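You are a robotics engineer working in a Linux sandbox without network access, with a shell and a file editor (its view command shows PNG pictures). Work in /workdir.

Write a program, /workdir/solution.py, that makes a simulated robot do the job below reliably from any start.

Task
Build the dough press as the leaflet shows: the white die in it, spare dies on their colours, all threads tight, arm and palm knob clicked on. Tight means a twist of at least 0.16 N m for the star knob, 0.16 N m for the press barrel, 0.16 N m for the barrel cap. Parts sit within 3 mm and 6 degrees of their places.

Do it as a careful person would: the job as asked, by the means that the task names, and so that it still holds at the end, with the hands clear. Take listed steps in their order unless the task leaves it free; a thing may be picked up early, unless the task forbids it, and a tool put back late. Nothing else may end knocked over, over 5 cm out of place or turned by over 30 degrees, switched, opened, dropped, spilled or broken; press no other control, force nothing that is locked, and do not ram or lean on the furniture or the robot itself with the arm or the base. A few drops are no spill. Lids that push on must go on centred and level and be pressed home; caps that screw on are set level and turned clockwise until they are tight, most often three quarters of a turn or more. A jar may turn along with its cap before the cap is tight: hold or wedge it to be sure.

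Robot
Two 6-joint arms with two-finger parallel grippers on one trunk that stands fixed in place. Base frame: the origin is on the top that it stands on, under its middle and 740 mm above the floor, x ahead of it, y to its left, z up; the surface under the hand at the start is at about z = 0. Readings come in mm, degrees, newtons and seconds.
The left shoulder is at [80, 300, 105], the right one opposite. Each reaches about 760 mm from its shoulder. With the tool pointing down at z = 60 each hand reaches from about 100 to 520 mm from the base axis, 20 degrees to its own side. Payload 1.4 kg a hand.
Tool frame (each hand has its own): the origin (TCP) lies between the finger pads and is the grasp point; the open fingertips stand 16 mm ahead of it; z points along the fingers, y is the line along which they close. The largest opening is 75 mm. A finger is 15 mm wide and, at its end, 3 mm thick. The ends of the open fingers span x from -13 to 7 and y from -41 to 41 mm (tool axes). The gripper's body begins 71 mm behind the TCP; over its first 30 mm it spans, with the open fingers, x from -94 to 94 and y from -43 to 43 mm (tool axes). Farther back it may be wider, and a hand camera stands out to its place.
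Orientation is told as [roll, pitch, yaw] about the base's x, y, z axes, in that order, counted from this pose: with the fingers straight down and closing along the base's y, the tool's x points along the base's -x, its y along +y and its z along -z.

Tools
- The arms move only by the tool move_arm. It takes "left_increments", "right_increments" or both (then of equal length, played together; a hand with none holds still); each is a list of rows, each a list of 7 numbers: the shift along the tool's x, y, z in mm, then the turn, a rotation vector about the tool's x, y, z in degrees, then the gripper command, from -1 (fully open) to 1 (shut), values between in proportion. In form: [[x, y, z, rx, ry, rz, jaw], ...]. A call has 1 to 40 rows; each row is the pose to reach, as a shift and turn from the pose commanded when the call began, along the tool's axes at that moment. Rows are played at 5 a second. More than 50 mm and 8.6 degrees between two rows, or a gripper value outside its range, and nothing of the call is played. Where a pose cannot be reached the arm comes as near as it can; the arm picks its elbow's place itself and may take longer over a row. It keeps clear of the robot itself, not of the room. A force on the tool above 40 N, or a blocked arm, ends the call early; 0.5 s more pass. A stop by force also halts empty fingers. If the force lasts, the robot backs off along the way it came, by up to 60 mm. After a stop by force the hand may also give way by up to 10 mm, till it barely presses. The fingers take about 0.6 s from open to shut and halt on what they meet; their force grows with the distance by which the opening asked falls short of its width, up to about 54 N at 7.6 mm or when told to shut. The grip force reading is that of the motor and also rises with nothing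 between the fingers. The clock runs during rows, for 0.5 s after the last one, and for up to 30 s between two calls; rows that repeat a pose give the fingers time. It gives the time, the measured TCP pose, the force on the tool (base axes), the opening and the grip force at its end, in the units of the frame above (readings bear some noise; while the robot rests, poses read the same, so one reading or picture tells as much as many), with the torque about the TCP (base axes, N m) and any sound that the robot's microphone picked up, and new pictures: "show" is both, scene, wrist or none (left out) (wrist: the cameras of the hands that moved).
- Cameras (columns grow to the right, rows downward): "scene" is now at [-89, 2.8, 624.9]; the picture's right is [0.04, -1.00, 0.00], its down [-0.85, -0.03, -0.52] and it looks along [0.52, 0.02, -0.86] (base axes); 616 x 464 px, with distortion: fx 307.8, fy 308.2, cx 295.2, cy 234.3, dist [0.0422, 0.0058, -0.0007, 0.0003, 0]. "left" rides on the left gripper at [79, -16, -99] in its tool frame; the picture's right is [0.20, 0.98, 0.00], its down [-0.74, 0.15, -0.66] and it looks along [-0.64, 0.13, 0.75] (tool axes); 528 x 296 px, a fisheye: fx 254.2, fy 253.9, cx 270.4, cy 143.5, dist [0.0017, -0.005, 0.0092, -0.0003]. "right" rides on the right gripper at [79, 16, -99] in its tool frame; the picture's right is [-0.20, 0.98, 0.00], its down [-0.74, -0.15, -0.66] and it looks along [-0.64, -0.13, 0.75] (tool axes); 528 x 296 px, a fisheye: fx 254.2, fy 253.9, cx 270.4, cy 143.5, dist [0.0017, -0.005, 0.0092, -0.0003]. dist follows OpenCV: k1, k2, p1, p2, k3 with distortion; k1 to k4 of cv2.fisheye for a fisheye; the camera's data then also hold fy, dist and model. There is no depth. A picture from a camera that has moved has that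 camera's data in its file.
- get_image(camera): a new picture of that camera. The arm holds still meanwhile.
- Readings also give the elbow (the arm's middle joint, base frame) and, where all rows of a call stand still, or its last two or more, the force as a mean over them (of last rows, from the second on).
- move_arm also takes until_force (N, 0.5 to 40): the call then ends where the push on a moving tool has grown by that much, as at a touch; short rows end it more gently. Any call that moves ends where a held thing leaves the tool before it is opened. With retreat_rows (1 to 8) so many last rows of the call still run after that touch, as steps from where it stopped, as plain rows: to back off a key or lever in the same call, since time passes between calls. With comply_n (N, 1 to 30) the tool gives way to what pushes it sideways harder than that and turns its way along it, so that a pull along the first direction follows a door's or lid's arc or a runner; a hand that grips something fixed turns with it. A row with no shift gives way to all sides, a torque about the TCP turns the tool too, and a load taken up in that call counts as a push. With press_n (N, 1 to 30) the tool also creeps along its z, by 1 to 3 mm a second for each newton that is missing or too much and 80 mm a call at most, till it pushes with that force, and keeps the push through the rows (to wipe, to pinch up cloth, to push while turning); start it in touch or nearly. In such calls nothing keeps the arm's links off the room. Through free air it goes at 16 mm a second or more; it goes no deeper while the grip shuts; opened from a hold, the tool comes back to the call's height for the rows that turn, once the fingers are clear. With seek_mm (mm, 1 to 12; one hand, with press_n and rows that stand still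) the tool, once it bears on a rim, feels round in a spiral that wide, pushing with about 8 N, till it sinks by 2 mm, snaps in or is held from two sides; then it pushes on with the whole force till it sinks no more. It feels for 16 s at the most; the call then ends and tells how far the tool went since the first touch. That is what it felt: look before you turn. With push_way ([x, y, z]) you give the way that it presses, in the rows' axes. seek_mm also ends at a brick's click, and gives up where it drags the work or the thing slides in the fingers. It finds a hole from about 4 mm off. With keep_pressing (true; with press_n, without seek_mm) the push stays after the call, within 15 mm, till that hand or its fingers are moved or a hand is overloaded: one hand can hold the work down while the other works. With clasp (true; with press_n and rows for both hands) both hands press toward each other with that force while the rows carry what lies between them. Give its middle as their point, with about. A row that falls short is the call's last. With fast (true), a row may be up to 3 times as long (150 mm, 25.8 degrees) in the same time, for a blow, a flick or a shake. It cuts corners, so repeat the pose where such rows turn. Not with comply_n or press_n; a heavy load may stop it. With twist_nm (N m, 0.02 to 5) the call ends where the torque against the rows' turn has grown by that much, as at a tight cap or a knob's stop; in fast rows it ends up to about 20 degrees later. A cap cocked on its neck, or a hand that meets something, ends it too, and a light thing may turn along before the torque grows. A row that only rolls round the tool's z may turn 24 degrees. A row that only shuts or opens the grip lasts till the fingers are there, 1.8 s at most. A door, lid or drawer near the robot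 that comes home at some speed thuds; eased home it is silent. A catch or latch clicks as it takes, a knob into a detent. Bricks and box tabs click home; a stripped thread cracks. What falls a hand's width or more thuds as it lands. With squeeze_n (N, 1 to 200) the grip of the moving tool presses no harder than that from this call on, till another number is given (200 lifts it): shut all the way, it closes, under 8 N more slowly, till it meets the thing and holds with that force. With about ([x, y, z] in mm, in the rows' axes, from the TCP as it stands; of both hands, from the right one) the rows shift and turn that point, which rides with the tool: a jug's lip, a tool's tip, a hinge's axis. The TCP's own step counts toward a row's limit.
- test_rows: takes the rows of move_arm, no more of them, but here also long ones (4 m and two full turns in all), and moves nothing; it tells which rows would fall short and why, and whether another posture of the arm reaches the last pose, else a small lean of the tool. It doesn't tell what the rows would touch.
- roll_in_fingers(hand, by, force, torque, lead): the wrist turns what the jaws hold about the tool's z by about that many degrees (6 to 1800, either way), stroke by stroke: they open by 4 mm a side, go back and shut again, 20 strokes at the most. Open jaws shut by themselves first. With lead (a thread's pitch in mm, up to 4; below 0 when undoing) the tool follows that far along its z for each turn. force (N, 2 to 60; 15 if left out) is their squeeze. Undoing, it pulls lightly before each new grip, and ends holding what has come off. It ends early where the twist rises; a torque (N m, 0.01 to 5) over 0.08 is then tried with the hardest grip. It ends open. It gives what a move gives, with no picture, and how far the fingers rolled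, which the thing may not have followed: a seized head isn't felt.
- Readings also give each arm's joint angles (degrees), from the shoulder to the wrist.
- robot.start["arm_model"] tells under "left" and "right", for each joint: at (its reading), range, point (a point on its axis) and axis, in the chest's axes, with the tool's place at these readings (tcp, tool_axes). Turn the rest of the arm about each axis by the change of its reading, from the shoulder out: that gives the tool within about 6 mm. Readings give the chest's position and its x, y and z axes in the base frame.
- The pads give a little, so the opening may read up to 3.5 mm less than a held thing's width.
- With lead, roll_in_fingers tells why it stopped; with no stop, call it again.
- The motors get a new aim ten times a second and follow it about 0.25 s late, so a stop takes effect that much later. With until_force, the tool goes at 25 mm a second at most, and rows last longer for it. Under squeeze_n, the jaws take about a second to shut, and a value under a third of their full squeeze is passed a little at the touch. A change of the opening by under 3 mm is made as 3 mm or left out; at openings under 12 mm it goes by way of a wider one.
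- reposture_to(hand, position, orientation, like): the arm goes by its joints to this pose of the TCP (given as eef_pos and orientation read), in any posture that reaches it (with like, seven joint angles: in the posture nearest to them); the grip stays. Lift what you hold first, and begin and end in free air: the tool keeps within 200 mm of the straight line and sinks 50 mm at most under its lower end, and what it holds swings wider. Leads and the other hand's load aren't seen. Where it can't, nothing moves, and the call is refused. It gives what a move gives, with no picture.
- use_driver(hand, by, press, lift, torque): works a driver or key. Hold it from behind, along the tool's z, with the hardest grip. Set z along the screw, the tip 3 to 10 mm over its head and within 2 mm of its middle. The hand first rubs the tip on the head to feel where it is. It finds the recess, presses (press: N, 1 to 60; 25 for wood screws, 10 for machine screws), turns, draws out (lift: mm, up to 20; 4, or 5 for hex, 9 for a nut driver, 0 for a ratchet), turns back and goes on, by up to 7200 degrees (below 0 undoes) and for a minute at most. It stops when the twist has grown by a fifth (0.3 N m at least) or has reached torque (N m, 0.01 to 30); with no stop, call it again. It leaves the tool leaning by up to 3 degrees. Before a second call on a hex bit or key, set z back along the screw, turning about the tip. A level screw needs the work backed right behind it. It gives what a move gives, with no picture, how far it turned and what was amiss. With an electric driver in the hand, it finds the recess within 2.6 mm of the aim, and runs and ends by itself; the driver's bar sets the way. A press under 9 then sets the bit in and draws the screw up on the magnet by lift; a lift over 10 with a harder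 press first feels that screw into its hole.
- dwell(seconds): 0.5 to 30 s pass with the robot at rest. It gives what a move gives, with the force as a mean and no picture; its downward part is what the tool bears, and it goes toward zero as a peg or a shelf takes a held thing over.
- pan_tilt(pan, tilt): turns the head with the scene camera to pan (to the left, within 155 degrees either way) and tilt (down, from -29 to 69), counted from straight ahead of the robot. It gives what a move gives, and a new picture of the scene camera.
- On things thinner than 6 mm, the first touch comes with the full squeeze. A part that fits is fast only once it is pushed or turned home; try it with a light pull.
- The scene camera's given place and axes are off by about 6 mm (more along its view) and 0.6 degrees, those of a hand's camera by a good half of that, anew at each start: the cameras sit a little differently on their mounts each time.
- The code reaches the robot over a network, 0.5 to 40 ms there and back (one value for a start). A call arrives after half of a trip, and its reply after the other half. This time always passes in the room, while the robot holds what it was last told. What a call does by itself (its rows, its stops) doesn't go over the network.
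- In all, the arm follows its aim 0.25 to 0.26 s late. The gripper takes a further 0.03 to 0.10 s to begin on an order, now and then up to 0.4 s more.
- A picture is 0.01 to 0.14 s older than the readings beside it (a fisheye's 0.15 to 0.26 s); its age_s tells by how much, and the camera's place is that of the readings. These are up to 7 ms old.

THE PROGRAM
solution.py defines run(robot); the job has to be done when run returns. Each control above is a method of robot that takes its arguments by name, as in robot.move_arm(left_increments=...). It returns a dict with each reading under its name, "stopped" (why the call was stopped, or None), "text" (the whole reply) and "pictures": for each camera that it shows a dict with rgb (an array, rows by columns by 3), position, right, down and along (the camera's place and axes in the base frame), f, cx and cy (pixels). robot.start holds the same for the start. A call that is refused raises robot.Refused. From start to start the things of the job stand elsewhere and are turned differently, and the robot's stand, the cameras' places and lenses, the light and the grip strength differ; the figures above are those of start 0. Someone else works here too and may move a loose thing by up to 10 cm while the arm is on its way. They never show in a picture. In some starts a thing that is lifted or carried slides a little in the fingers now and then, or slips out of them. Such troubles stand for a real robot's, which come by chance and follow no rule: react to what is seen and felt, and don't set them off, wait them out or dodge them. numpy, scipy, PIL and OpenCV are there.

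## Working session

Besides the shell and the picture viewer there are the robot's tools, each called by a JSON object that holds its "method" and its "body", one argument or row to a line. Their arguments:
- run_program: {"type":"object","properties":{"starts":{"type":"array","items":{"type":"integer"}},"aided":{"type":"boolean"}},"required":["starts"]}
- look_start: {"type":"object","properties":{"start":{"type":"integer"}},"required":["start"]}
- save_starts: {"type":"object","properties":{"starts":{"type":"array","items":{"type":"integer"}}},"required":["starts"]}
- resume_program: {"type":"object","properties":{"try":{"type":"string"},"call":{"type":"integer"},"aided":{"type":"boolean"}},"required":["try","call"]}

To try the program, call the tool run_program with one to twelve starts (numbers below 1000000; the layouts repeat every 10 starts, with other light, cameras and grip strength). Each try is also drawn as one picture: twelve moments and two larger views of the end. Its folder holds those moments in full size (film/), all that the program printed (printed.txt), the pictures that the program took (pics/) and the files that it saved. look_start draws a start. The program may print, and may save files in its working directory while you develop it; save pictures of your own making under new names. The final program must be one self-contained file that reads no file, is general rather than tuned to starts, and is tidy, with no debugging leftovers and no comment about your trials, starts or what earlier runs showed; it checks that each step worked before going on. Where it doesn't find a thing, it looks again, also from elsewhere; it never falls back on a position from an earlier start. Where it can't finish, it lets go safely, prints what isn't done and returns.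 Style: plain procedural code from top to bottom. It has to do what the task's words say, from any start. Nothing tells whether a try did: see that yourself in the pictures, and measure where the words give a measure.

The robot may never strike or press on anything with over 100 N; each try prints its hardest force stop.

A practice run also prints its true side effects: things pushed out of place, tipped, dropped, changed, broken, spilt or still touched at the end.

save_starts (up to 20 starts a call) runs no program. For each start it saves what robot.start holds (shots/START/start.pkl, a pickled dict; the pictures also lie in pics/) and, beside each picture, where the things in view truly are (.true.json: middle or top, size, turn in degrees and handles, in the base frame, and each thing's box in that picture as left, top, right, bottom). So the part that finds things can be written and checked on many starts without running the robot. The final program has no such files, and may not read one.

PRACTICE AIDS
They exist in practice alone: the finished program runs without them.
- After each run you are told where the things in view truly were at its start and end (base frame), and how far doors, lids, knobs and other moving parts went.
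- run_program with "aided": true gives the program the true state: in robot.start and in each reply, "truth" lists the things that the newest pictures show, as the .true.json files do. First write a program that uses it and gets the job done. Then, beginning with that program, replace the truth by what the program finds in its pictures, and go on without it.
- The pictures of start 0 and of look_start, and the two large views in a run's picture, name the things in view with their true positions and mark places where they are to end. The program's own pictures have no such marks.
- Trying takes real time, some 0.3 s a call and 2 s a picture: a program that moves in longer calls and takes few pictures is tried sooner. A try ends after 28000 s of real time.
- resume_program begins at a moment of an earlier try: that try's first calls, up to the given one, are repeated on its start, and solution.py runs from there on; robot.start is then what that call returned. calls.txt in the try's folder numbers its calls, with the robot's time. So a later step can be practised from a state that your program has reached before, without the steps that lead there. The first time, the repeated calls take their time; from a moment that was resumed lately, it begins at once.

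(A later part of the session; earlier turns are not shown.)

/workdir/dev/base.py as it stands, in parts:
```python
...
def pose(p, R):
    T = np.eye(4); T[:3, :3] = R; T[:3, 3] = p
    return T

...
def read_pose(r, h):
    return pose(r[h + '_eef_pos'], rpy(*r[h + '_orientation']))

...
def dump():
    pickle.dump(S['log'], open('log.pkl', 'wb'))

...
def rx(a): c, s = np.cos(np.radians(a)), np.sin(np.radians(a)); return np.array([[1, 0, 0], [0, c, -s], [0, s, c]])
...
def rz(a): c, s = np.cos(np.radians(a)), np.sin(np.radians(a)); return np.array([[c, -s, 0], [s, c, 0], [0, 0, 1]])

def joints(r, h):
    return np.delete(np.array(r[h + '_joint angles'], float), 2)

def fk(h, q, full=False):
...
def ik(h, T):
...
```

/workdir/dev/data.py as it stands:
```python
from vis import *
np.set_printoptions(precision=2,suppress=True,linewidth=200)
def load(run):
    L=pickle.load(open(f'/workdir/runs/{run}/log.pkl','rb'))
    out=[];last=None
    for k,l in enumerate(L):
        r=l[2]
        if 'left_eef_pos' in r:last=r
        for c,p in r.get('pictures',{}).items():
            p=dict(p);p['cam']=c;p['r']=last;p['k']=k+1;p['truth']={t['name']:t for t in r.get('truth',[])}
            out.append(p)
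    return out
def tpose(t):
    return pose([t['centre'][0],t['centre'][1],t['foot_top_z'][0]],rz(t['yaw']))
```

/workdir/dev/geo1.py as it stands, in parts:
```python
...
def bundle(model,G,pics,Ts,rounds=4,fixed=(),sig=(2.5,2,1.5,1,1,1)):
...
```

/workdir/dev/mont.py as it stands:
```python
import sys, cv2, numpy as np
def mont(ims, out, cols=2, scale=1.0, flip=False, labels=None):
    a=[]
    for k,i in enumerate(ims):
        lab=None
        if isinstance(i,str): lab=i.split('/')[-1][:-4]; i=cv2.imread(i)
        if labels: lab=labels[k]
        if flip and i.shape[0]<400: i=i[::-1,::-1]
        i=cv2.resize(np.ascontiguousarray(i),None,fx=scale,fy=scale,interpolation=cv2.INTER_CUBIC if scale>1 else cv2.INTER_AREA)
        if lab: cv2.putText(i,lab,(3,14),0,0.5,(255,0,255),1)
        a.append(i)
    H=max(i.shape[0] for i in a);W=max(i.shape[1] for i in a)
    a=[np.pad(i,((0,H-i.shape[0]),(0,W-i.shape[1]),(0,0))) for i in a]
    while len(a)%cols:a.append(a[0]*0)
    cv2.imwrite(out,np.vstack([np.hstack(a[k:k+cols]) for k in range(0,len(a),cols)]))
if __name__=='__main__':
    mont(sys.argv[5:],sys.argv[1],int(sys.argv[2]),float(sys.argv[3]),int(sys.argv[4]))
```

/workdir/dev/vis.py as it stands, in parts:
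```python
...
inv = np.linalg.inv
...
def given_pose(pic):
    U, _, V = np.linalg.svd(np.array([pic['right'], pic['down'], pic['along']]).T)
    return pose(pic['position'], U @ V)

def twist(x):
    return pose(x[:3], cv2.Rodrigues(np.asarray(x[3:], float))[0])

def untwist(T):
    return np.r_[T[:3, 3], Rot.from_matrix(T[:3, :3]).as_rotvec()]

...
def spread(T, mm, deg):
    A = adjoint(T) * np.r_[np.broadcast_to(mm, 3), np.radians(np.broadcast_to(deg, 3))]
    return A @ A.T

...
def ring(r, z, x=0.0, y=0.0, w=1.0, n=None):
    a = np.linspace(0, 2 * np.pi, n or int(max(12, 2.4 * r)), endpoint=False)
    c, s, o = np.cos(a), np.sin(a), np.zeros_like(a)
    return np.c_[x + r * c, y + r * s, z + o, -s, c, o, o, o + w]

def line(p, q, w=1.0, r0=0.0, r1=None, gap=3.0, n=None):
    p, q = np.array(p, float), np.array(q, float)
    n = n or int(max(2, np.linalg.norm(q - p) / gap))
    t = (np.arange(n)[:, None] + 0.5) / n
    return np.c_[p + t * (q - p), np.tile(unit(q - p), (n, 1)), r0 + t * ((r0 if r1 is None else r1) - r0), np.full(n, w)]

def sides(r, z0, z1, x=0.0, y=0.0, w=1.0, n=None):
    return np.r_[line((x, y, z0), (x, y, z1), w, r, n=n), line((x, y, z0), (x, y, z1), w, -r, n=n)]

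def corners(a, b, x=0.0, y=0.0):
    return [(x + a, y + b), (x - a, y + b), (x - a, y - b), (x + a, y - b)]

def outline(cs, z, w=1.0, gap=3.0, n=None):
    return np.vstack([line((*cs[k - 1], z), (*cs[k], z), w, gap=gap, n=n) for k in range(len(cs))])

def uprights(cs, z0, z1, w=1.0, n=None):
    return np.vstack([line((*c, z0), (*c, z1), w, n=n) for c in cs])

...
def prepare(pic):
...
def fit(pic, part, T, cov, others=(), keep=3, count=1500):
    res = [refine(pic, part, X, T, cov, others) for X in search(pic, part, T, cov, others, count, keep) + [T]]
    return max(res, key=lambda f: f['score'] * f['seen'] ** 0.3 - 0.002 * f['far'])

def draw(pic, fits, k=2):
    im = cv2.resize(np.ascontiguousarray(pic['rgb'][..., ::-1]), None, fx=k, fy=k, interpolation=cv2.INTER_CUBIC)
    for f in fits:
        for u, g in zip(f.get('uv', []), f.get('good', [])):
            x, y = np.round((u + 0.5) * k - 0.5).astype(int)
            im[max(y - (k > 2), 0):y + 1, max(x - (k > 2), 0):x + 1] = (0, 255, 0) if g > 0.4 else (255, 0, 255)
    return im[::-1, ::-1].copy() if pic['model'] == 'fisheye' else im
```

```bash
cd /workdir/dev; cat > parts.py <<'E'
from vis import *
POCKETS = {'red': -99.0, 'yellow': -33.0, 'green': 33.0, 'blue': 99.0}
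ROW, POST, AXIS, BLOCK = -42.0, (-60.0, 36.0), (30.0, 36.0), (112.0, 45.0)
PLATE, FLOOR, SHOULDER, TENON, STUD, BLOCK_TOP = 16.0, 11.5, 93.5, 105.3, 120.0, 38.0

def stand_model():
    edges = [ring(27.1, PLATE, *AXIS), outline(corners(134, 74), PLATE, 0.7, 5), ring(2.3, BLOCK_TOP, *BLOCK), sides(3.75, TENON, STUD - 2, *POST)]
    solids = [(1, 0, 0, 134, 74, 0, PLATE), (1, *POST, 3.2, None, 0, STUD)]
    for x in POCKETS.values():
        edges += [ring(16.8, 11.7, x, ROW, 2), ring(23.85, PLATE, x, ROW)]
        solids.append((-1, x, ROW, 24, None, FLOOR, 30))
    for c, a, z0, z1 in ((POST, 11.5, PLATE, SHOULDER), (POST, 6.85, SHOULDER, TENON), (BLOCK, 8.85, PLATE, BLOCK_TOP)):
        cs = corners(a, a, *c)
        edges += [uprights(cs, z0, z1), outline(cs, z1), outline(cs, z0, 0.5)]
        solids.append((1, *c, a, a, 0, z1))
    return dict(edges=np.vstack(edges), solids=solids)
E
cat > an3.py <<'E'
from data import *
from parts import *
import sys
run=sys.argv[1]
P=[p for p in load(run) if p['cam']=='left']
L=pickle.load(open(f'../runs/{run}/log.pkl','rb'))
chroma=np.array([p['rgb'][...,0].astype(float)-p['rgb'][...,2] for p in P[:-6]])
lum=np.array([p['rgb'].mean(-1) for p in P[:-6]])
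free=np.percentile(chroma,92,axis=0)>28
free=cv2.erode(cv2.morphologyEx(free.astype(np.uint8),cv2.MORPH_OPEN,np.ones((5,5))),np.ones((7,7)))>0
M=stand_model();out=[];last=None
for p in P[:-6]:
    t=p['truth'].get('dough press stand')
    if t is None: continue
    if t['centre']!=last:print(p['k'],t['centre'],t['yaw'],p['r']['left_eef_pos'],p['r']['left_wrist_force']);last=t['centre']
    p['free']=free;prepare(p)
    W=tpose(t);Cg=given_pose(p)
    f=fit(p,M,inv(Cg)@W,spread(np.eye(4),8,3),count=4000)
    A=read_pose(p['r'],'left');At=W@inv(f['T'])@inv(inv(A)@Cg)
    cmd=[l[5] for l in L[:p['k']] if len(l)>4 and l[4]=='left'][-1]
    out.append(dict(k=p['k'],W=W,T=f['T'],H=f['H'],score=f['score'],q=joints(p['r'],'left'),qc=ik('left',cmd),qt=ik('left',At),M=inv(A)@Cg,A=A,r={a:b for a,b in p['r'].items() if a not in('pictures','truth')}))
    for k in ('ridges','blurred','mixed'):del p[k]
pickle.dump(out,open(f'an3_{run}.pkl','wb'))
E
python3 an3.py 005_start3 & python3 an3.py 005_start15; wait; python3 -c "
from data import *
o=pickle.load(open('an3_005_start15.pkl','rb'))
np.set_printoptions(formatter={'float':lambda x:'%5.1f'%x})
q0=o[0]['qc']
for a in o[:58]:print(a['k'],'%.2f'%a['score'],a['qc']-q0,a['q']-q0,a['qt']-q0)
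"
```

```text
5 [225.0, 99.0, 60.0] -84.0 [236.5, 109.2, 138.3] [-3.2, 4.8, -3.8]
5 [234.0, 90.0, 60.0] -88.0 [190.2, 109.4, 136.6] [-2.5, 4.4, -3.6]
5 0.82 [  0.0   0.0   0.0   0.0   0.0   0.0] [ -0.2  -0.9   1.6   0.7   0.1  -1.0] [  0.8  -2.7   3.1  -1.0   3.0  -1.2]
7 0.81 [  0.0   0.0   0.0   0.0   0.0   0.0] [ -0.2  -0.7   1.1   0.6   0.1  -0.4] [  1.6  -0.7   2.0  -1.8   3.0   0.5]
9 0.82 [  0.0   0.0   0.0   0.0   0.0   0.0] [ -0.2  -0.7   1.1   0.6   0.1  -0.4] [  1.6  -0.7   2.0  -1.8   2.9   0.4]
11 0.82 [  0.0   0.0   0.0   0.0   0.0   0.0] [ -0.2  -0.7   1.1   0.6   0.1  -0.4] [  1.6  -0.8   1.9  -1.8   3.0   0.4]
13 0.82 [  4.0   0.0   0.0   0.0   0.0  -0.0] [  3.7  -0.9   1.1   0.4   0.1  -0.4] [  5.5  -0.7   2.0  -2.0   3.0   0.6]
15 0.81 [  0.0   0.0   0.0   0.0   0.0   0.0] [  0.4  -0.6   1.0   0.4   0.1  -0.3] [  2.5  -0.7   2.1  -2.1   2.9   0.5]
17 0.82 [ -1.0   0.0   0.0   0.0   0.0  -0.0] [ -0.5  -0.5   1.0   0.4   0.1  -0.3] [  1.7  -0.6   1.9  -2.0   2.9   0.6]
19 0.81 [ -2.0   0.0   0.0   0.0   0.0   0.0] [ -1.6  -0.5   1.0   0.4   0.1  -0.3] [  0.6  -0.6   1.9  -2.0   2.9   0.6]
21 0.82 [ -3.0   0.0   0.0   0.0   0.0  -0.0] [ -2.5  -0.5   0.9   0.4   0.1  -0.3] [ -0.4  -0.6   1.8  -2.0   2.9   0.5]
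23 0.82 [ -5.0   0.0   0.0   0.0   0.0   0.0] [ -4.5  -0.4   0.8   0.4   0.2  -0.3] [ -2.4  -0.8   2.1  -2.2   2.9   0.5]
25 0.82 [ -2.0   0.0   0.0   0.0   0.0   0.0] [ -2.3  -0.5   0.9   0.4   0.1  -0.2] [ -0.6  -0.6   1.9  -2.1   2.9   0.5]
27 0.81 [ -1.0   0.0   0.0   0.0   0.0  -0.0] [ -1.3  -0.5   0.9   0.4   0.1  -0.2] [  0.5  -0.6   1.9  -2.1   2.9   0.6]
29 0.82 [  0.0   0.0   0.0   0.0   0.0   0.0] [ -0.3  -0.6   0.9   0.4   0.1  -0.2] [  1.4  -0.5   1.7  -2.0   2.9   0.5]
31 0.81 [  0.0  -2.4   0.0  -0.0   0.0   0.0] [ -0.3  -1.5   0.9   0.4   0.0  -0.3] [  1.5  -1.3   1.7  -2.0   2.9   0.6]
33 0.81 [  0.0   0.0   0.0   0.0   0.0   0.0] [ -0.2  -0.6   0.8   0.4   0.1  -0.2] [  1.5  -0.7   1.7  -2.0   3.0   0.7]
35 0.82 [  0.0   0.6  -0.0   0.0   0.0   0.0] [ -0.2   0.1   0.8   0.4   0.1  -0.2] [  1.6   0.1   1.7  -2.0   2.9   0.6]
37 0.82 [  0.0   1.2  -0.0  -0.0   0.0   0.0] [ -0.2   0.2   0.8   0.4   0.1  -0.2] [  1.6   0.2   1.6  -2.0   2.9   0.6]
39 0.81 [  0.0   1.8   0.0   0.0   0.0   0.0] [ -0.2   1.1   0.7   0.4   0.1  -0.2] [  1.6   1.0   1.7  -2.1   2.9   0.7]
41 0.82 [  0.0   3.0   0.0   0.0   0.0   0.0] [ -0.2   2.3   0.7   0.4   0.2  -0.2] [  1.7   2.3   1.6  -2.1   3.0   0.7]
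43 0.82 [  0.0   1.2  -0.0  -0.0   0.0   0.0] [ -0.1   2.1   0.7   0.4   0.1  -0.2] [  1.7   2.1   1.6  -2.0   3.0   0.7]
45 0.81 [  0.0   0.6  -0.0   0.0   0.0   0.0] [ -0.2   1.5   0.7   0.4   0.1  -0.2] [  1.6   1.5   1.6  -2.1   2.9   0.7]
47 0.81 [  0.0   0.0   0.0   0.0   0.0   0.0] [ -0.2   1.1   0.6   0.4   0.1  -0.2] [  1.7   1.3   1.5  -2.1   2.9   0.7]
49 0.82 [  0.0   0.0   2.4   0.0   0.0   0.0] [ -0.2   0.8   1.6   0.4   0.1  -0.2] [  1.6   0.8   2.5  -2.1   2.9   0.7]
51 0.82 [  0.0   0.0   0.0   0.0   0.0   0.0] [ -0.2   0.7   0.9   0.4   0.1  -0.2] [  1.6   0.7   1.9  -2.1   2.9   0.7]
53 0.82 [  0.0  -0.0  -0.6  -0.0   0.0  -0.0] [ -0.2   0.5   0.8   0.4   0.1  -0.2] [  1.6   0.6   1.8  -2.1   2.9   0.7]
55 0.80 [  0.0   0.0  -1.2  -0.0   0.0   0.0] [ -0.2   0.5   0.0   0.4   0.1  -0.2] [  1.7   0.5   1.0  -2.2   2.9   0.7]
57 0.80 [  0.0  -0.0  -1.8   0.0   0.0   0.0] [ -0.2   0.5  -0.6   0.4   0.0  -0.2] [  1.7   0.5   0.3  -2.0   2.9   0.7]
59 0.80 [  0.0   0.0  -3.0  -0.0   0.0   0.0] [ -0.2   0.5  -1.7   0.4   0.0  -0.2] [  1.6   0.4  -0.7  -2.1   2.8   0.6]
61 0.80 [  0.0   0.0  -1.2  -0.0   0.0   0.0] [ -0.2   0.5  -1.7   0.4   0.0  -0.2] [  1.6   0.5  -0.8  -2.1   2.8   0.6]
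63 0.80 [  0.0  -0.0  -0.6  -0.0   0.0  -0.0] [ -0.1   0.5  -1.1   0.3   0.1  -0.2] [  1.7   0.4  -0.2  -2.2   2.9   0.7]
65 0.81 [  0.0   0.0   0.0   0.0   0.0   0.0] [ -0.1   0.5  -0.6   0.3   0.1  -0.2] [  1.7   0.4   0.3  -2.0   2.9   0.8]
67 0.83 [  0.0   0.0  -0.0   6.0   0.0   0.0] [ -0.1   0.5  -0.6   5.3   0.2  -0.3] [  1.6   0.3   0.5   2.6   2.9   0.6]
69 0.80 [  0.0   0.0   0.0   0.0   0.0   0.0] [ -0.1   0.5  -0.6   0.8   0.1  -0.2] [  1.7   0.4   0.4  -1.7   2.9   0.7]
71 0.81 [  0.0   0.0   0.0  -1.5   0.0   0.0] [ -0.1   0.5  -0.6  -0.9   0.0  -0.2] [  1.7   0.4   0.3  -3.3   2.9   0.7]
73 0.80 [  0.0   0.0   0.0  -3.0   0.0   0.0] [ -0.1   0.5  -0.5  -2.3   0.0  -0.1] [  1.7   0.6   0.3  -4.7   2.8   0.6]
75 0.78 [  0.0   0.0   0.0  -4.5   0.0   0.0] [ -0.1   0.5  -0.5  -3.9  -0.1  -0.1] [  1.7   0.6   0.2  -6.2   2.7   0.5]
77 0.79 [  0.0   0.0  -0.0  -7.5   0.0   0.0] [ -0.0   0.5  -0.5  -6.8  -0.1   0.0] [  1.6   0.6   0.2  -9.0   2.6   0.5]
79 0.79 [  0.0   0.0   0.0  -3.0   0.0   0.0] [ -0.1   0.5  -0.5  -4.0   0.0  -0.1] [  1.6   0.6   0.2  -6.4   2.7   0.5]
81 0.80 [  0.0   0.0   0.0  -1.5   0.0   0.0] [ -0.2   0.5  -0.5  -2.3   0.0  -0.2] [  1.8   0.5   0.3  -4.7   2.9   0.7]
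83 0.81 [  0.0   0.0   0.0   0.0   0.0   0.0] [ -0.1   0.5  -0.5  -0.5   0.1  -0.2] [  1.7   0.3   0.5  -3.0   2.9   0.7]
85 0.82 [  0.0   0.0   0.0   0.0   6.0  -0.0] [ -0.1   0.4  -0.4  -0.6   5.1  -0.2] [  1.7   0.4   0.4  -2.9   7.6   0.5]
87 0.80 [  0.0   0.0   0.0   0.0   0.0   0.0] [ -0.1   0.4  -0.4  -0.4   0.5  -0.2] [  1.7   0.4   0.5  -2.9   3.4   0.7]
89 0.80 [  0.0   0.0   0.0   0.0  -1.5  -0.0] [ -0.1   0.5  -0.4  -0.4  -0.9  -0.2] [  1.8   0.4   0.4  -2.9   2.0   0.8]
91 0.82 [  0.0   0.0   0.0   0.0  -3.0   0.0] [ -0.1   0.4  -0.4  -0.4  -2.5  -0.2] [  1.8   0.4   0.6  -3.0   0.5   0.7]
93 0.82 [  0.0   0.0   0.0   0.0  -4.5  -0.0] [ -0.2   0.5  -0.4  -0.3  -4.0  -0.2] [  1.8   0.5   0.5  -2.9  -1.0   0.8]
95 0.82 [  0.0   0.0   0.0   0.0  -7.5   0.0] [ -0.1   0.5  -0.4  -0.2  -6.6  -0.2] [  1.9   0.4   0.6  -3.0  -3.5   0.8]
97 0.81 [  0.0   0.0   0.0   0.0  -3.0   0.0] [ -0.1   0.4  -0.4  -0.3  -3.7  -0.2] [  1.8   0.4   0.6  -2.9  -1.0   0.7]
99 0.81 [  0.0   0.0   0.0   0.0  -1.5  -0.0] [ -0.2   0.4  -0.4  -0.4  -2.4  -0.2] [  1.8   0.3   0.6  -2.9   0.3   0.7]
101 0.81 [  0.0   0.0   0.0   0.0   0.0   0.0] [ -0.1   0.4  -0.4  -0.4  -0.7  -0.2] [  1.8   0.4   0.5  -2.9   2.0   0.8]
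103 0.79 [  0.0   0.0   0.0   0.0   0.0   8.0] [ -0.0   0.4  -0.3  -0.4  -0.5   7.5] [  1.7   0.4   0.6  -3.0   2.2   8.1]
105 0.81 [  0.0   0.0   0.0   0.0   0.0   0.0] [ -0.1   0.4  -0.3  -0.4  -0.6   0.3] [  1.7   0.5   0.5  -2.9   2.2   1.3]
107 0.81 [  0.0   0.0   0.0   0.0   0.0  -2.0] [ -0.1   0.4  -0.3  -0.4  -0.6  -1.6] [  1.8   0.3   0.7  -3.0   2.1  -0.6]
109 0.81 [  0.0   0.0   0.0   0.0   0.0  -4.0] [ -0.1   0.4  -0.3  -0.4  -0.5  -3.6] [  1.8   0.4   0.7  -3.0   2.2  -2.7]
111 0.81 [  0.0   0.0   0.0   0.0   0.0  -6.0] [ -0.1   0.4  -0.3  -0.4  -0.5  -5.6] [  1.8   0.4   0.7  -3.0   2.1  -4.7]
113 0.81 [  0.0   0.0   0.0   0.0   0.0 -10.0] [ -0.1   0.4  -0.3  -0.4  -0.5  -9.4] [  1.8   0.3   0.7  -3.1   2.1  -8.4]
115 0.82 [  0.0   0.0   0.0   0.0   0.0  -4.0] [ -0.0   0.4  -0.3  -0.4  -0.5  -4.7] [  1.8   0.3   0.7  -3.0   2.1  -3.9]
117 0.82 [  0.0   0.0   0.0   0.0   0.0  -2.0] [ -0.1   0.4  -0.3  -0.4  -0.5  -2.7] [  1.8   0.3   0.8  -3.0   2.1  -1.8]
119 0.80 [  0.0   0.0   0.0   0.0   0.0   0.0] [ -0.1   0.4  -0.2  -0.4  -0.5  -0.8] [  1.8   0.2   0.8  -3.0   2.2   0.0]
```

```bash
cd /workdir/dev; cat > an4.py <<'E'
from data import *
MASS=np.array([1.3,1.0,0.45,0.4,0.8])
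def gravity(h,q):
    T,p,ax=fk(h,q,True)
    c=np.array([(p[1]+p[2])/2,(p[2]+p[3])/2,(p[3]+p[4])/2,p[4]+T[:3,2]*20,T[:3,3]-T[:3,2]*85-T[:3,0]*20])
    tau=np.zeros(6)
    for j in range(1,6):
        for k in range(j-1,5): tau[j]+=ax[j]@np.cross(c[k]-p[j],[0,0,-9.81*MASS[k]])/1000
    return tau
for run in ('005_start3','005_start15'):
    o=pickle.load(open(f'an3_{run}.pkl','rb'))
    o=[a for a in o[1:58:9]+o[58:] if a['score']>0.68]
    q=np.array([ik('left',a['A']) for a in o]);qc=np.array([a['qc'] for a in o]);tau=np.array([gravity('left',x) for x in q])
    M=o[0]['M'].copy();M[:3,3]=np.mean([a['M'][:3,3] for a in o],0)
    print(run,len(o),'tau',tau.mean(0),tau.std(0))
    sg=np.tanh((qc-q)/0.4)
    for use in ([],['mount'],['mount','flex'],['mount','play'],['mount','flex','play'],['mount','flex','play','gain'],['mount','flex','play','base']):
        def res(x,rep=False):
            out=[];err=[]
            W=o[0]['W']@pose([x[0],x[1],0],rz(x[2]))
            if 'base' in use: W=twist(np.r_[0,0,x[33],np.radians(x[34:36]),0])@W
            for a,qq,t,s in zip(o,q,tau,sg):
                d=x[3:9]+('flex' in use)*x[15:21]*t+('play' in use)*x[21:27]*s+('gain' in use)*x[27:33]*(qq-q.mean(0))/100
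                F=fk('left',qq+d);Mm=M@twist(np.r_[x[9:12],np.radians(x[12:15])]*('mount' in use))
                e=untwist(a['T']@inv(inv(F@Mm)@W))
                C=inv(a['H'])+spread(inv(M),0.3,0.1)
                out.append(np.linalg.solve(np.linalg.cholesky(C),e));Ft=W@inv(a['T'])@inv(Mm);err.append(np.r_[Ft[:3,3]-F[:3,3],np.degrees(untwist(inv(F)@Ft)[3:])])
            if rep:return np.array(err)
            return np.r_[np.concatenate(out),x/np.r_[.5,.5,.5,[3]*6,[3]*3,[.4]*3,[1]*6,[.5]*6,[2]*6,2,1,1]]
        s=least_squares(res,np.zeros(36));x=s.x
        print(use,'cost %.0f'%s.cost,'rms',res(x,True).std(0),'\n   W',x[:3],'off',x[3:9],'mount',x[9:15],*[(n,x[a:a+6]) for n,a in(('flex',15),('play',21),('gain',27),('base',33)) if n in use])
E
python3 an4.py; python3 -c "
from data import *
from mont import mont
P=load('005_start15')[-16:]
mont([p['rgb'][...,::-1] for p in (P[0],P[2],P[4],P[12],P[13],P[14])],'../pics/a.png',3,1,True)"
```

```text
005_start3 25 tau [ 0.    4.98  5.41  0.19 -0.01  0.  ] [0.   1.24 0.18 0.2  0.05 0.01]
[] cost 757 rms [1.22 2.02 1.27 0.31 0.14 0.14] 
   W [ 0.97  0.78 -0.49] off [ 1.63  0.19 -0.54  0.87  2.14 -2.67] mount [0. 0. 0. 0. 0. 0.]
['mount'] cost 177 rms [0.71 0.65 0.77 0.27 0.16 0.14] 
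   W [-2.11 -1.14 -0.92] off [ 0.96  0.52  0.49 -0.67  1.96 -3.52] mount [-1.84  0.99 -9.93  0.17  0.04  0.24]
['mount', 'flex'] cost 149 rms [0.57 0.64 0.71 0.25 0.13 0.14] 
   W [-2.13 -1.15 -0.93] off [ 1.03  0.12 -1.75 -0.2   2.05 -3.48] mount [-1.74 -0.79 -7.84  0.35  0.01  0.21] ('flex', array([0.  , 0.05, 0.31, 0.28, 0.65, 0.3 ]))
['mount', 'play'] cost 129 rms [0.61 0.57 0.72 0.22 0.15 0.1 ] 
   W [-1.69 -0.9  -0.78] off [ 0.95  0.64  0.15 -0.39  1.98 -3.39] mount [-1.99  0.21 -9.2   0.07  0.05  0.25] ('play', array([-0.19, -0.05,  0.02, -0.04, -0.12, -0.09]))
['mount', 'flex', 'play'] cost 108 rms [0.48 0.55 0.65 0.19 0.13 0.1 ] 
   W [-1.87 -1.02 -0.79] off [ 1.03  0.26 -1.69 -0.06  2.11 -3.34] mount [-1.84 -1.14 -7.64  0.25 -0.01  0.19] ('flex', array([-0.  ,  0.04,  0.27,  0.3 ,  0.9 ,  0.28])) ('play', array([-0.19, -0.07, -0.02, -0.02, -0.12, -0.1 ]))
['mount', 'flex', 'play', 'gain'] cost 81 rms [0.45 0.52 0.64 0.2  0.12 0.13] 
   W [-0.69 -0.26 -0.71] off [ 1.04  0.38 -1.77 -0.6   2.12 -3.28] mount [-1.78 -0.06 -9.24  0.42  0.01  0.2 ] ('flex', array([ 0.  ,  0.07,  0.3 ,  0.3 ,  0.49, -0.28])) ('play', array([-0.14, -0.07, -0.01, -0.03, -0.05,  0.01])) ('gain', array([-1.76, -0.73,  0.01,  0.85, -0.38, -0.9 ]))
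['mount', 'flex', 'play', 'base'] cost 78 rms [0.43 0.52 0.46 0.2  0.14 0.09] 
   W [-1.48 -0.91 -0.24] off [ 0.42  0.26 -0.7   0.12  1.72 -3.3 ] mount [-1.24 -1.41 -7.55  0.23 -0.19 -0.  ] ('flex', array([0.  , 0.01, 0.06, 0.35, 0.45, 0.8 ])) ('play', array([-0.19, -0.05,  0.  , -0.04, -0.14, -0.12])) ('base', array([ 3.89, -0.62,  0.36]))
005_start15 30 tau [ 0.    4.16  5.44  0.23 -0.    0.  ] [0.   1.53 0.13 0.17 0.07 0.02]
[] cost 755 rms [1.37 1.7  1.06 0.29 0.24 0.16] 
   W [-0.57 -0.08 -1.31] off [ 1.76 -0.39  1.04 -2.45  2.17 -0.75] mount [0. 0. 0. 0. 0. 0.]
['mount'] cost 243 rms [0.9  0.71 0.8  0.33 0.2  0.15] 
   W [ 2.    1.9  -1.29] off [ 1.92 -0.17  1.07 -2.24  1.8  -0.57] mount [ 0.07  1.9   3.3  -0.66  0.24  0.2 ]
['mount', 'flex'] cost 179 rms [0.75 0.75 0.65 0.26 0.2  0.15] 
   W [ 0.94  1.09 -1.29] off [ 1.97 -1.11  0.47 -1.88  1.87 -0.53] mount [ 0.07  0.53  4.7  -0.47  0.25  0.21] ('flex', array([-0.  ,  0.12,  0.08,  0.22,  1.3 ,  0.02]))
['mount', 'play'] cost 155 rms [0.76 0.65 0.67 0.29 0.18 0.14] 
   W [ 1.95  1.85 -1.23] off [ 1.92  0.02  0.71 -2.06  1.84 -0.51] mount [ 0.08  0.71  3.05 -0.68  0.23  0.2 ] ('play', array([-0.28, -0.03, -0.04, -0.04, -0.15, -0.12]))
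['mount', 'flex', 'play'] cost 104 rms [0.64 0.63 0.55 0.24 0.18 0.14] 
   W [ 0.97  1.09 -1.22] off [ 1.96 -0.92  0.81 -1.9   1.89 -0.46] mount [ 0.06 -0.07  4.02 -0.51  0.25  0.21] ('flex', array([ 0.  ,  0.12, -0.01,  0.34,  0.81,  0.2 ])) ('play', array([-0.25, -0.07, -0.04, -0.05, -0.14, -0.12]))
['mount', 'flex', 'play', 'gain'] cost 99 rms [0.63 0.62 0.55 0.24 0.18 0.13] 
   W [ 0.66  0.85 -1.23] off [ 1.98 -0.61  0.41 -1.87  1.9  -0.46] mount [ 0.14 -0.19  4.02 -0.48  0.25  0.21] ('flex', array([-0.  ,  0.02,  0.06,  0.34,  1.03, -0.09])) ('play', array([-0.27, -0.07, -0.04, -0.04, -0.14, -0.09])) ('gain', array([ 0.34,  1.61,  0.22,  0.12,  0.26, -0.15]))
['mount', 'flex', 'play', 'base'] cost 53 rms [0.57 0.61 0.32 0.22 0.17 0.11] 
   W [ 0.55  0.64 -0.8 ] off [ 1.36  0.36 -0.06 -1.8   1.48 -0.49] mount [ 0.27  0.67  4.76 -0.11  0.14  0.1 ] ('flex', array([-0.  ,  0.06,  0.08,  0.21,  0.79, -0.07])) ('play', array([-0.24, -0.02, -0.02, -0.05, -0.14, -0.14])) ('base', array([0.85, 0.4 , 1.26]))
```

View /workdir/pics/a.png

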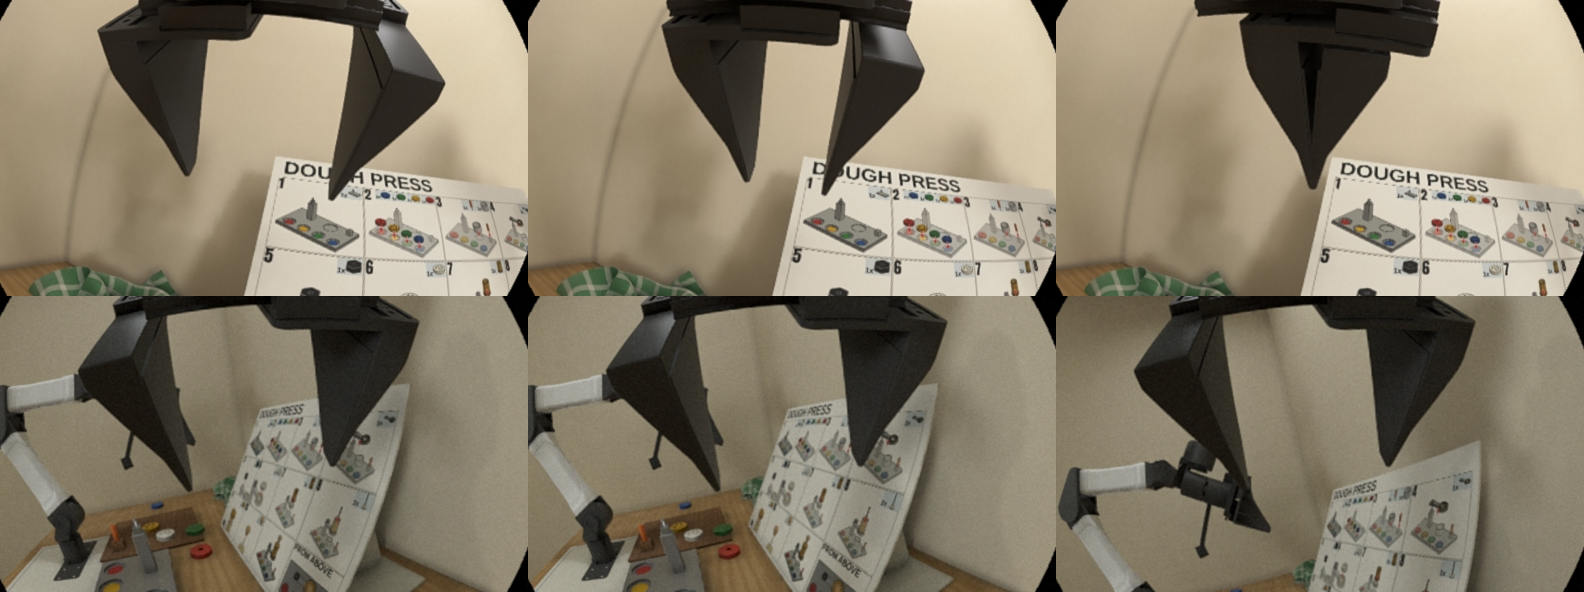

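```bash
cd /workdir
cd dev; cat > geo3.py <<'E'
from geo1 import *
import sys
D={p['k']:p for p in P}
def hexa(r,turn=0): return [(r*np.cos(np.radians(turn+60*k)),r*np.sin(np.radians(turn+60*k))) for k in range(6)]
def rod(r,z0,z1,x=0,y=0,sign=1): return (sign,x,y,r,None,z0,z1)
def die(g): return dict(edges=np.vstack([ring(g['r'],g['h'],n=50),ring(g['r'],0,w=.5,n=50),sides(g['r'],0,g['h'],n=4)]),solids=[rod(g['r']-.1,0,g['h']-.1)])
def cup(g): return dict(edges=np.vstack([ring(g['r'],g['h'],n=60),ring(g['ri'],g['h'],n=60),ring(g['r'],0,w=.5,n=50),ring(g['ri'],g['f'],w=.5,n=50),sides(g['r'],0,g['h'],n=10)]),solids=[rod(g['r']-.1,0,g['h']-.1),rod(g['ri']+.1,g['f']-.1,50,sign=-1)])
def cap(g): return dict(edges=np.vstack([ring(g['r'],g['h'],n=60),ring(g['ri'],g['h'],n=16),ring(g['r'],0,w=.5,n=50),sides(g['r'],0,g['h'],n=5)]),solids=[rod(g['r']-.1,0,g['h']-.1)])
def plunger(g): return dict(edges=np.vstack([ring(g['r'],g['h'],n=50),ring(g['r'],0,w=.5,n=50),sides(g['r'],0,g['h'],n=3),sides(g['rr'],g['h'],g['H'],n=35),ring(g['rr'],g['H'],n=14),ring(g['rr'],g['h'],n=14)]),solids=[rod(g['r']-.1,0,g['h']-.1),rod(g['rr']-.1,0,g['H']-.1)])
def barrel(g): return dict(edges=np.vstack([ring(g['R'],0,n=60),ring(g['Ri'],0,n=60),ring(g['R'],g['c'],n=60),sides(g['R'],0,g['c'],n=4),sides(g['r'],g['c'],g['H'],n=25),ring(g['r'],g['H'],n=60),ring(g['ri'],g['H'],n=60)]),solids=[rod(g['R']-.1,0.1,g['c']-.1),rod(g['r']-.1,1,g['H']-.1),rod(g['ri']+.1,-1,99,sign=-1),rod(g['Ri']+.1,-1,7,sign=-1)])
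def palm(g): return dict(edges=np.vstack([ring(g['R'],g['a'],n=48),ring(g['R'],g['b'],n=48),sides(g['R'],g['a'],g['b'],n=4),ring(g['t'],g['H'],w=.5,n=30),uprights(corners(g['s'],g['s']),0,g['a'],n=5),outline(corners(g['s'],g['s']),0,n=6)]),solids=[rod(g['R']-.1,g['a'],g['b']),rod(g['t']-.1,g['a'],g['H']-.1),rod((g['t']+g['R'])/2,g['a'],(g['H']+g['b'])/2-.1),(1,0,0,g['s']-.1,g['s']-.1,0,g['a'])])
def star(g): return dict(edges=np.vstack([outline(hexa(g['R']),g['H'],n=7),outline(hexa(g['R']),0,.5,n=7),uprights(hexa(g['R']),0,g['H'],.5,n=5),ring(g['ri'],g['H'],n=12)]),solids=[rod(g['R']*.866,0,g['H']-.1)])
def pin(g): return dict(edges=np.vstack([ring(g['r'],g['H'],n=20),ring(g['r'],g['a'],n=20),sides(g['r'],g['a'],g['H'],n=12),outline(corners(g['b'],g['b']),g['bt'],n=8)]),solids=[rod(g['r']-.1,g['a'],g['H']-.1)])
def arm(g):
    X=g['X']
    E=[ring(g['n'],g['H'],X,n=60),ring(g['ni'],g['H'],X,n=60),ring(g['n'],g['h'],X,n=60),ring(g['R'],g['h'],X,n=70),ring(g['R'],0,X,w=.5,n=70),ring(g['bore'],g['seat'],X,n=50),ring(g['ni'],g['seat'],X,w=.5,n=50),ring(g['bore'],0,X,w=.5,n=50),
       outline(corners(g['a'],g['a']),g['hb'],n=10),outline(corners(g['a'],g['a']),0,.5,n=10),uprights(corners(g['a'],g['a']),0,g['hb'],.5,n=4),outline(corners(g['s'],g['s']),g['hb'],n=6)]
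    for s in (1,-1): E+=[line((g['a'],s*g['w'],g['hw']),(X-31,s*g['w'],g['hw']),n=14),line((g['a'],s*g['w'],g['lw']),(X-31,s*g['w'],g['lw']),.5,n=14)]
    return dict(edges=np.vstack(E),solids=[rod(g['R']-.1,0,g['h']-.1,X),rod(g['n']-.1,0,g['H']-.1,X),(1,0,0,g['a']-.1,g['a']-.1,0,g['hb']-.1),(1,40,0,25,g['w']-.1,0,g['hw']-.1),rod(g['ni']+.1,g['seat']-.1,50,X,sign=-1),rod(g['bore']+.1,-1,50,X,sign=-1)])
T0=P[0]['truth']
def wp(name,off=(0,0,0)):
    t=[p['truth'][name] for p in P if name in p['truth']][0]
    R=rz(t['yaw']);
    return pose(np.array(t['centre'])+R@(np.array(off)-[0,0,t['size'][2]/2]),R)
Rb=rz(22+90)@rx(93)
J={'die':(die,dict(r=23.,h=12.),wp('yellow press die'),(37,39,40,41,42),('r',)),
 'cup':(cup,dict(r=26.,h=34.,ri=24.,f=3.),wp('steel drip cup'),(39,40,41,42,37),('r',)),
 'cap':(cap,dict(r=30.,h=16.,ri=5.5),wp('barrel cap'),(25,26,27,28,29),('r',)),
 'plunger':(plunger,dict(r=23.,h=10.,rr=5.,H=115.),wp('press plunger'),(4,5,15,16,17,18,34),('r',)),
 'barrel':(barrel,dict(R=30.,Ri=28.,c=11.,r=27.,ri=24.,H=85.),pose(np.array([286,-414,29])-Rb[:,2]*42.5,Rb),(17,20,21,22,23),('R',)),
 'palm':(palm,dict(R=20.,a=17.,b=28.,t=12.,H=34.,s=9.),wp('palm knob'),(15,26,27,28,29,6),('R',)),
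 'star':(star,dict(R=18.,H=19.,ri=4.),wp('star knob'),(4,5,17,18,15),('H',)),
 'pin':(pin,dict(r=6.5,H=61.,a=22.,b=13.,bt=21.),wp('cleaning pin'),(36,37,38,8,9),('H','r')),
 'arm':(arm,dict(X=90.,n=27.,ni=24.,H=20.,h=12.,R=33.,bore=19.,seat=14.,a=16.,hb=12.,s=7.5,w=11.,hw=11.,lw=1.),wp('press arm',(-53.5,0,0)),(4,5,6,12,13,14,15,16,19,20),('X',))}
out=[]
for n in sys.argv[1:]:
    model,G,W,ks,fixed=J[n];pics=[prepare(D[k]) for k in ks];M=model(G);Ts=[]
    for p in pics:
        T=inv(given_pose(p))@W
        f=fit(p,M,T,spread(np.eye(4),4,2.5)+spread(T,2,(2,2,8)),count=6000,keep=6);Ts.append(f['T'])
        p['info']=inv(spread(f['T'],5,4))
    print(n)
    for rep in range(2):
        import io,contextlib
        with contextlib.redirect_stdout(io.StringIO()) as s: bundle(model,G,pics,Ts,6,fixed)
        M=model(G);fs=[fit(p,M,T,spread(T,2,2)) for p,T in zip(pics,Ts)];Ts=[f['T'] for f in fs]
    print(s.getvalue(),np.array([f['score'] for f in fs]))
    for p,f in sorted(zip(pics,fs),key=lambda a:a[1]['T'][2,3])[:2]:
        im=draw(p,[f],4);u=(np.array([528,296])-f['uv'])*4;c=(u.max(0)+u.min(0))/2;w=int((u.max(0)-u.min(0)).max()+40)
        out.append(cv2.resize(cv2.getRectSubPix(im,(w,w),tuple(map(float,c))),(280,280),interpolation=cv2.INTER_AREA))
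mont(out,'../pics/a.png',6,1)
E
python3 geo3.py die cup cap plunger barrel palm star pin arm
```

```text
die
{'r': 23.0, 'h': 9.13}
sd {'h': 0.33}
 [0.9  0.9  0.92 0.89 0.83]
cup
{'r': 26.0, 'h': 31.79, 'ri': 23.85, 'f': 1.17}
sd {'h': 0.26, 'ri': 0.04, 'f': 0.29}
 [0.87 0.87 0.78 0.74 0.74]
cap
{'r': 30.0, 'h': 15.78, 'ri': 5.45}
sd {'h': 0.12, 'ri': 0.07}
 [0.81 0.78 0.84 0.85 0.87]
plunger
{'r': 23.0, 'h': 10.11, 'rr': 4.91, 'H': 113.17}
sd {'h': 0.18, 'rr': 0.02, 'H': 0.37}
 [0.83 0.85 0.89 0.83 0.86 0.83 0.82]
barrel
{'R': 30.0, 'Ri': 28.84, 'c': 10.72, 'r': 27.21, 'ri': 26.4, 'H': 85.38}
sd {'Ri': 0.2, 'c': 0.12, 'r': 0.12, 'ri': 0.6, 'H': 0.33}
 [0.54 0.28 0.29 0.28 0.21]
palm
{'R': 20.0, 'a': 19.4, 'b': 30.55, 't': 13.47, 'H': 36.15, 's': 8.67}
sd {'a': 0.19, 'b': 0.2, 't': 0.16, 'H': 0.21, 's': 0.09}
 [0.68 0.72 0.55 0.68 0.6  0.68]
star
{'R': 18.84, 'H': 19.0, 'ri': 3.91}
sd {'R': 0.12, 'ri': 0.07}
 [0.83 0.76 0.82 0.72 0.86]
pin
{'r': 6.5, 'H': 61.0, 'a': 21.55, 'b': 15.05, 'bt': 20.39}
sd {'a': 0.3, 'b': 0.09, 'bt': 0.29}
 [0.79 0.77 0.76 0.76 0.83]
arm
{'X': 90.0, 'n': 26.76, 'ni': 23.38, 'H': 19.7, 'h': 11.49, 'R': 32.94, 'bore': 18.72, 'seat': 14.76, 'a': 15.82, 'hb': 11.54, 's': 7.35, 'w': 10.83, 'hw': 11.31, 'lw': 0.14}
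sd {'n': 0.03, 'ni': 0.03, 'H': 0.09, 'h': 0.09, 'R': 0.04, 'bore': 0.03, 'seat': 0.09, 'a': 0.03, 'hb': 0.13, 's': 0.04, 'w': 0.04, 'hw': 0.11, 'lw': 0.2}
 [0.81 0.81 0.86 0.84 0.85 0.82 0.84 0.86 0.9  0.9 ]
```

View /workdir/pics/a.png

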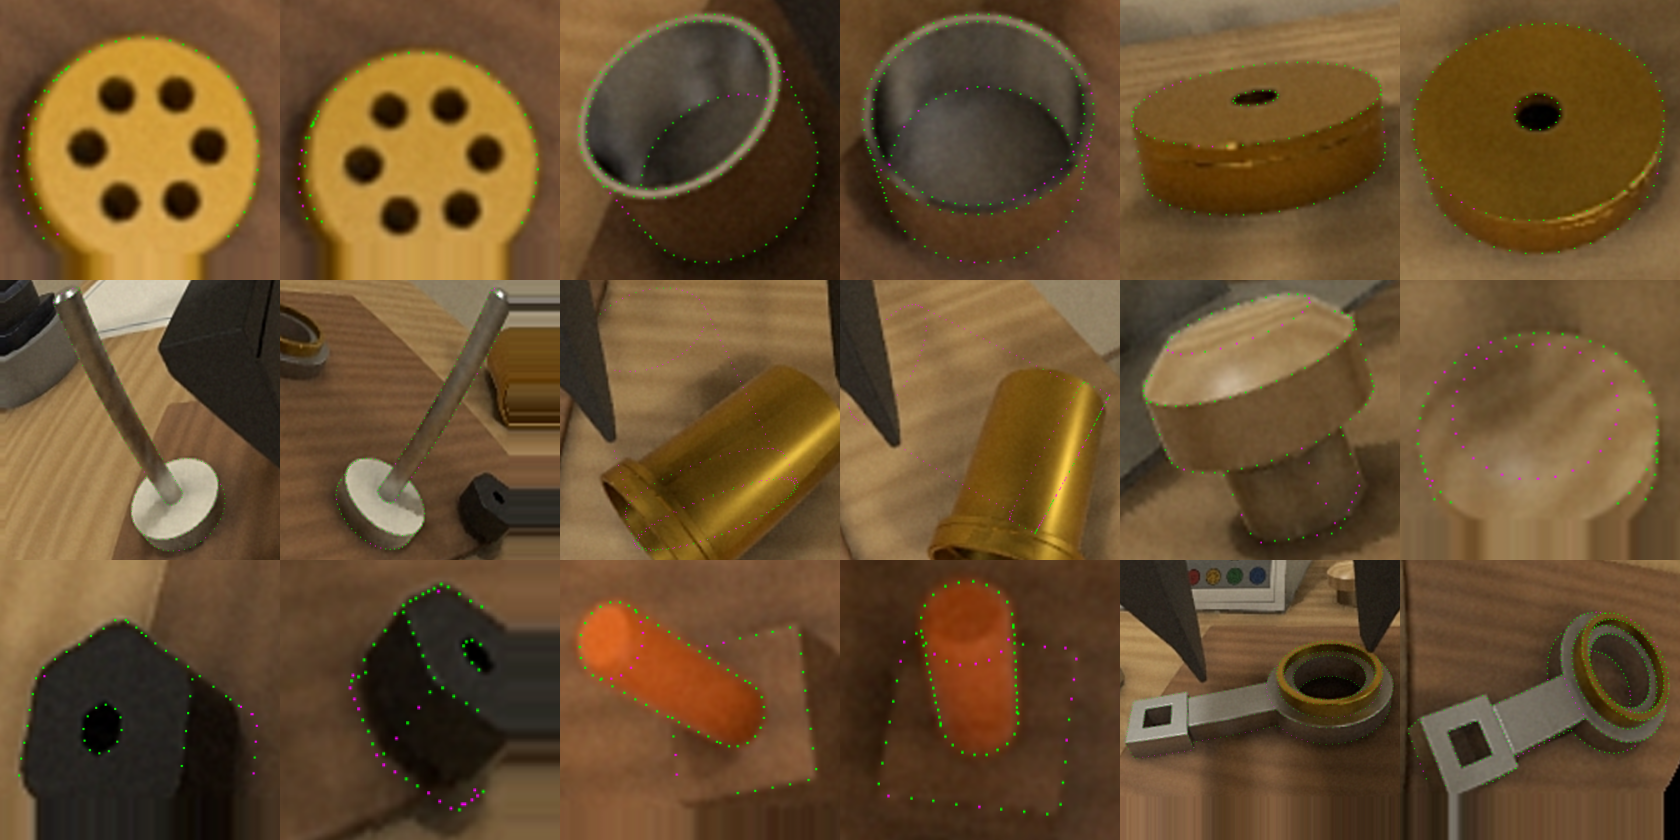

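```bash
cd /workdir/dev; sed -i 's/^Rb=.*/Rb=rz(-28)@ry(93)/' geo3.py; sed -i "s/spread(T,2,(2,2,8)),count=6000/spread(T,2,(8,8,8) if n=='barrel' else (2,2,8)),count=6000/; s/dict(R=30.,Ri=28.,c=11.,r=27.,ri=24.,H=85.)/dict(R=30.,Ri=27.5,c=11.,r=26.5,ri=24.,H=85.)/" geo3.py; python3 geo3.py barrel; cp ../pics/a.png ../pics/b.png; python3 -c "
from data import *
from mont import mont
P=load('005_start15')[-16:]
def g(p): return (255*np.minimum(p['rgb'][::-1,::-1,::-1]/110.,1)**0.8).astype(np.uint8)
a=cv2.resize(g(P[0])[0:220,80:460],None,fx=2.5,fy=2.5,interpolation=cv2.INTER_CUBIC)
b=cv2.resize(g(P[14])[130:277,100:247],None,fx=3.7,fy=3.7,interpolation=cv2.INTER_CUBIC)
c=cv2.imread('../pics/b.png')[:,:560]
im=np.zeros((830,1500,3),np.uint8);im[:550,:950]=a;im[:b.shape[0],950:950+b.shape[1]]=b;im[550:,:560]=c
cv2.imwrite('../pics/a.png',im)
print([ (p['r']['left_opening'],p['r']['right_opening']) for p in P[:12]])
"
```

```text
barrel
{'R': 30.0, 'Ri': 27.87, 'c': 11.98, 'r': 26.53, 'ri': 24.64, 'H': 85.75}
sd {'Ri': 0.08, 'c': 0.07, 'r': 0.06, 'ri': 0.37, 'H': 0.17}
 [0.7  0.72 0.73 0.74 0.71]
[(75.0, 75.0), (56.0, 75.0), (38.0, 75.0), (19.0, 75.0), (0.0, 75.0), (74.4, 75.0), (74.4, 75.0), (74.4, 56.0), (74.4, 38.0), (74.4, 19.0), (74.4, 0.0), (74.4, 75.0)]
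```

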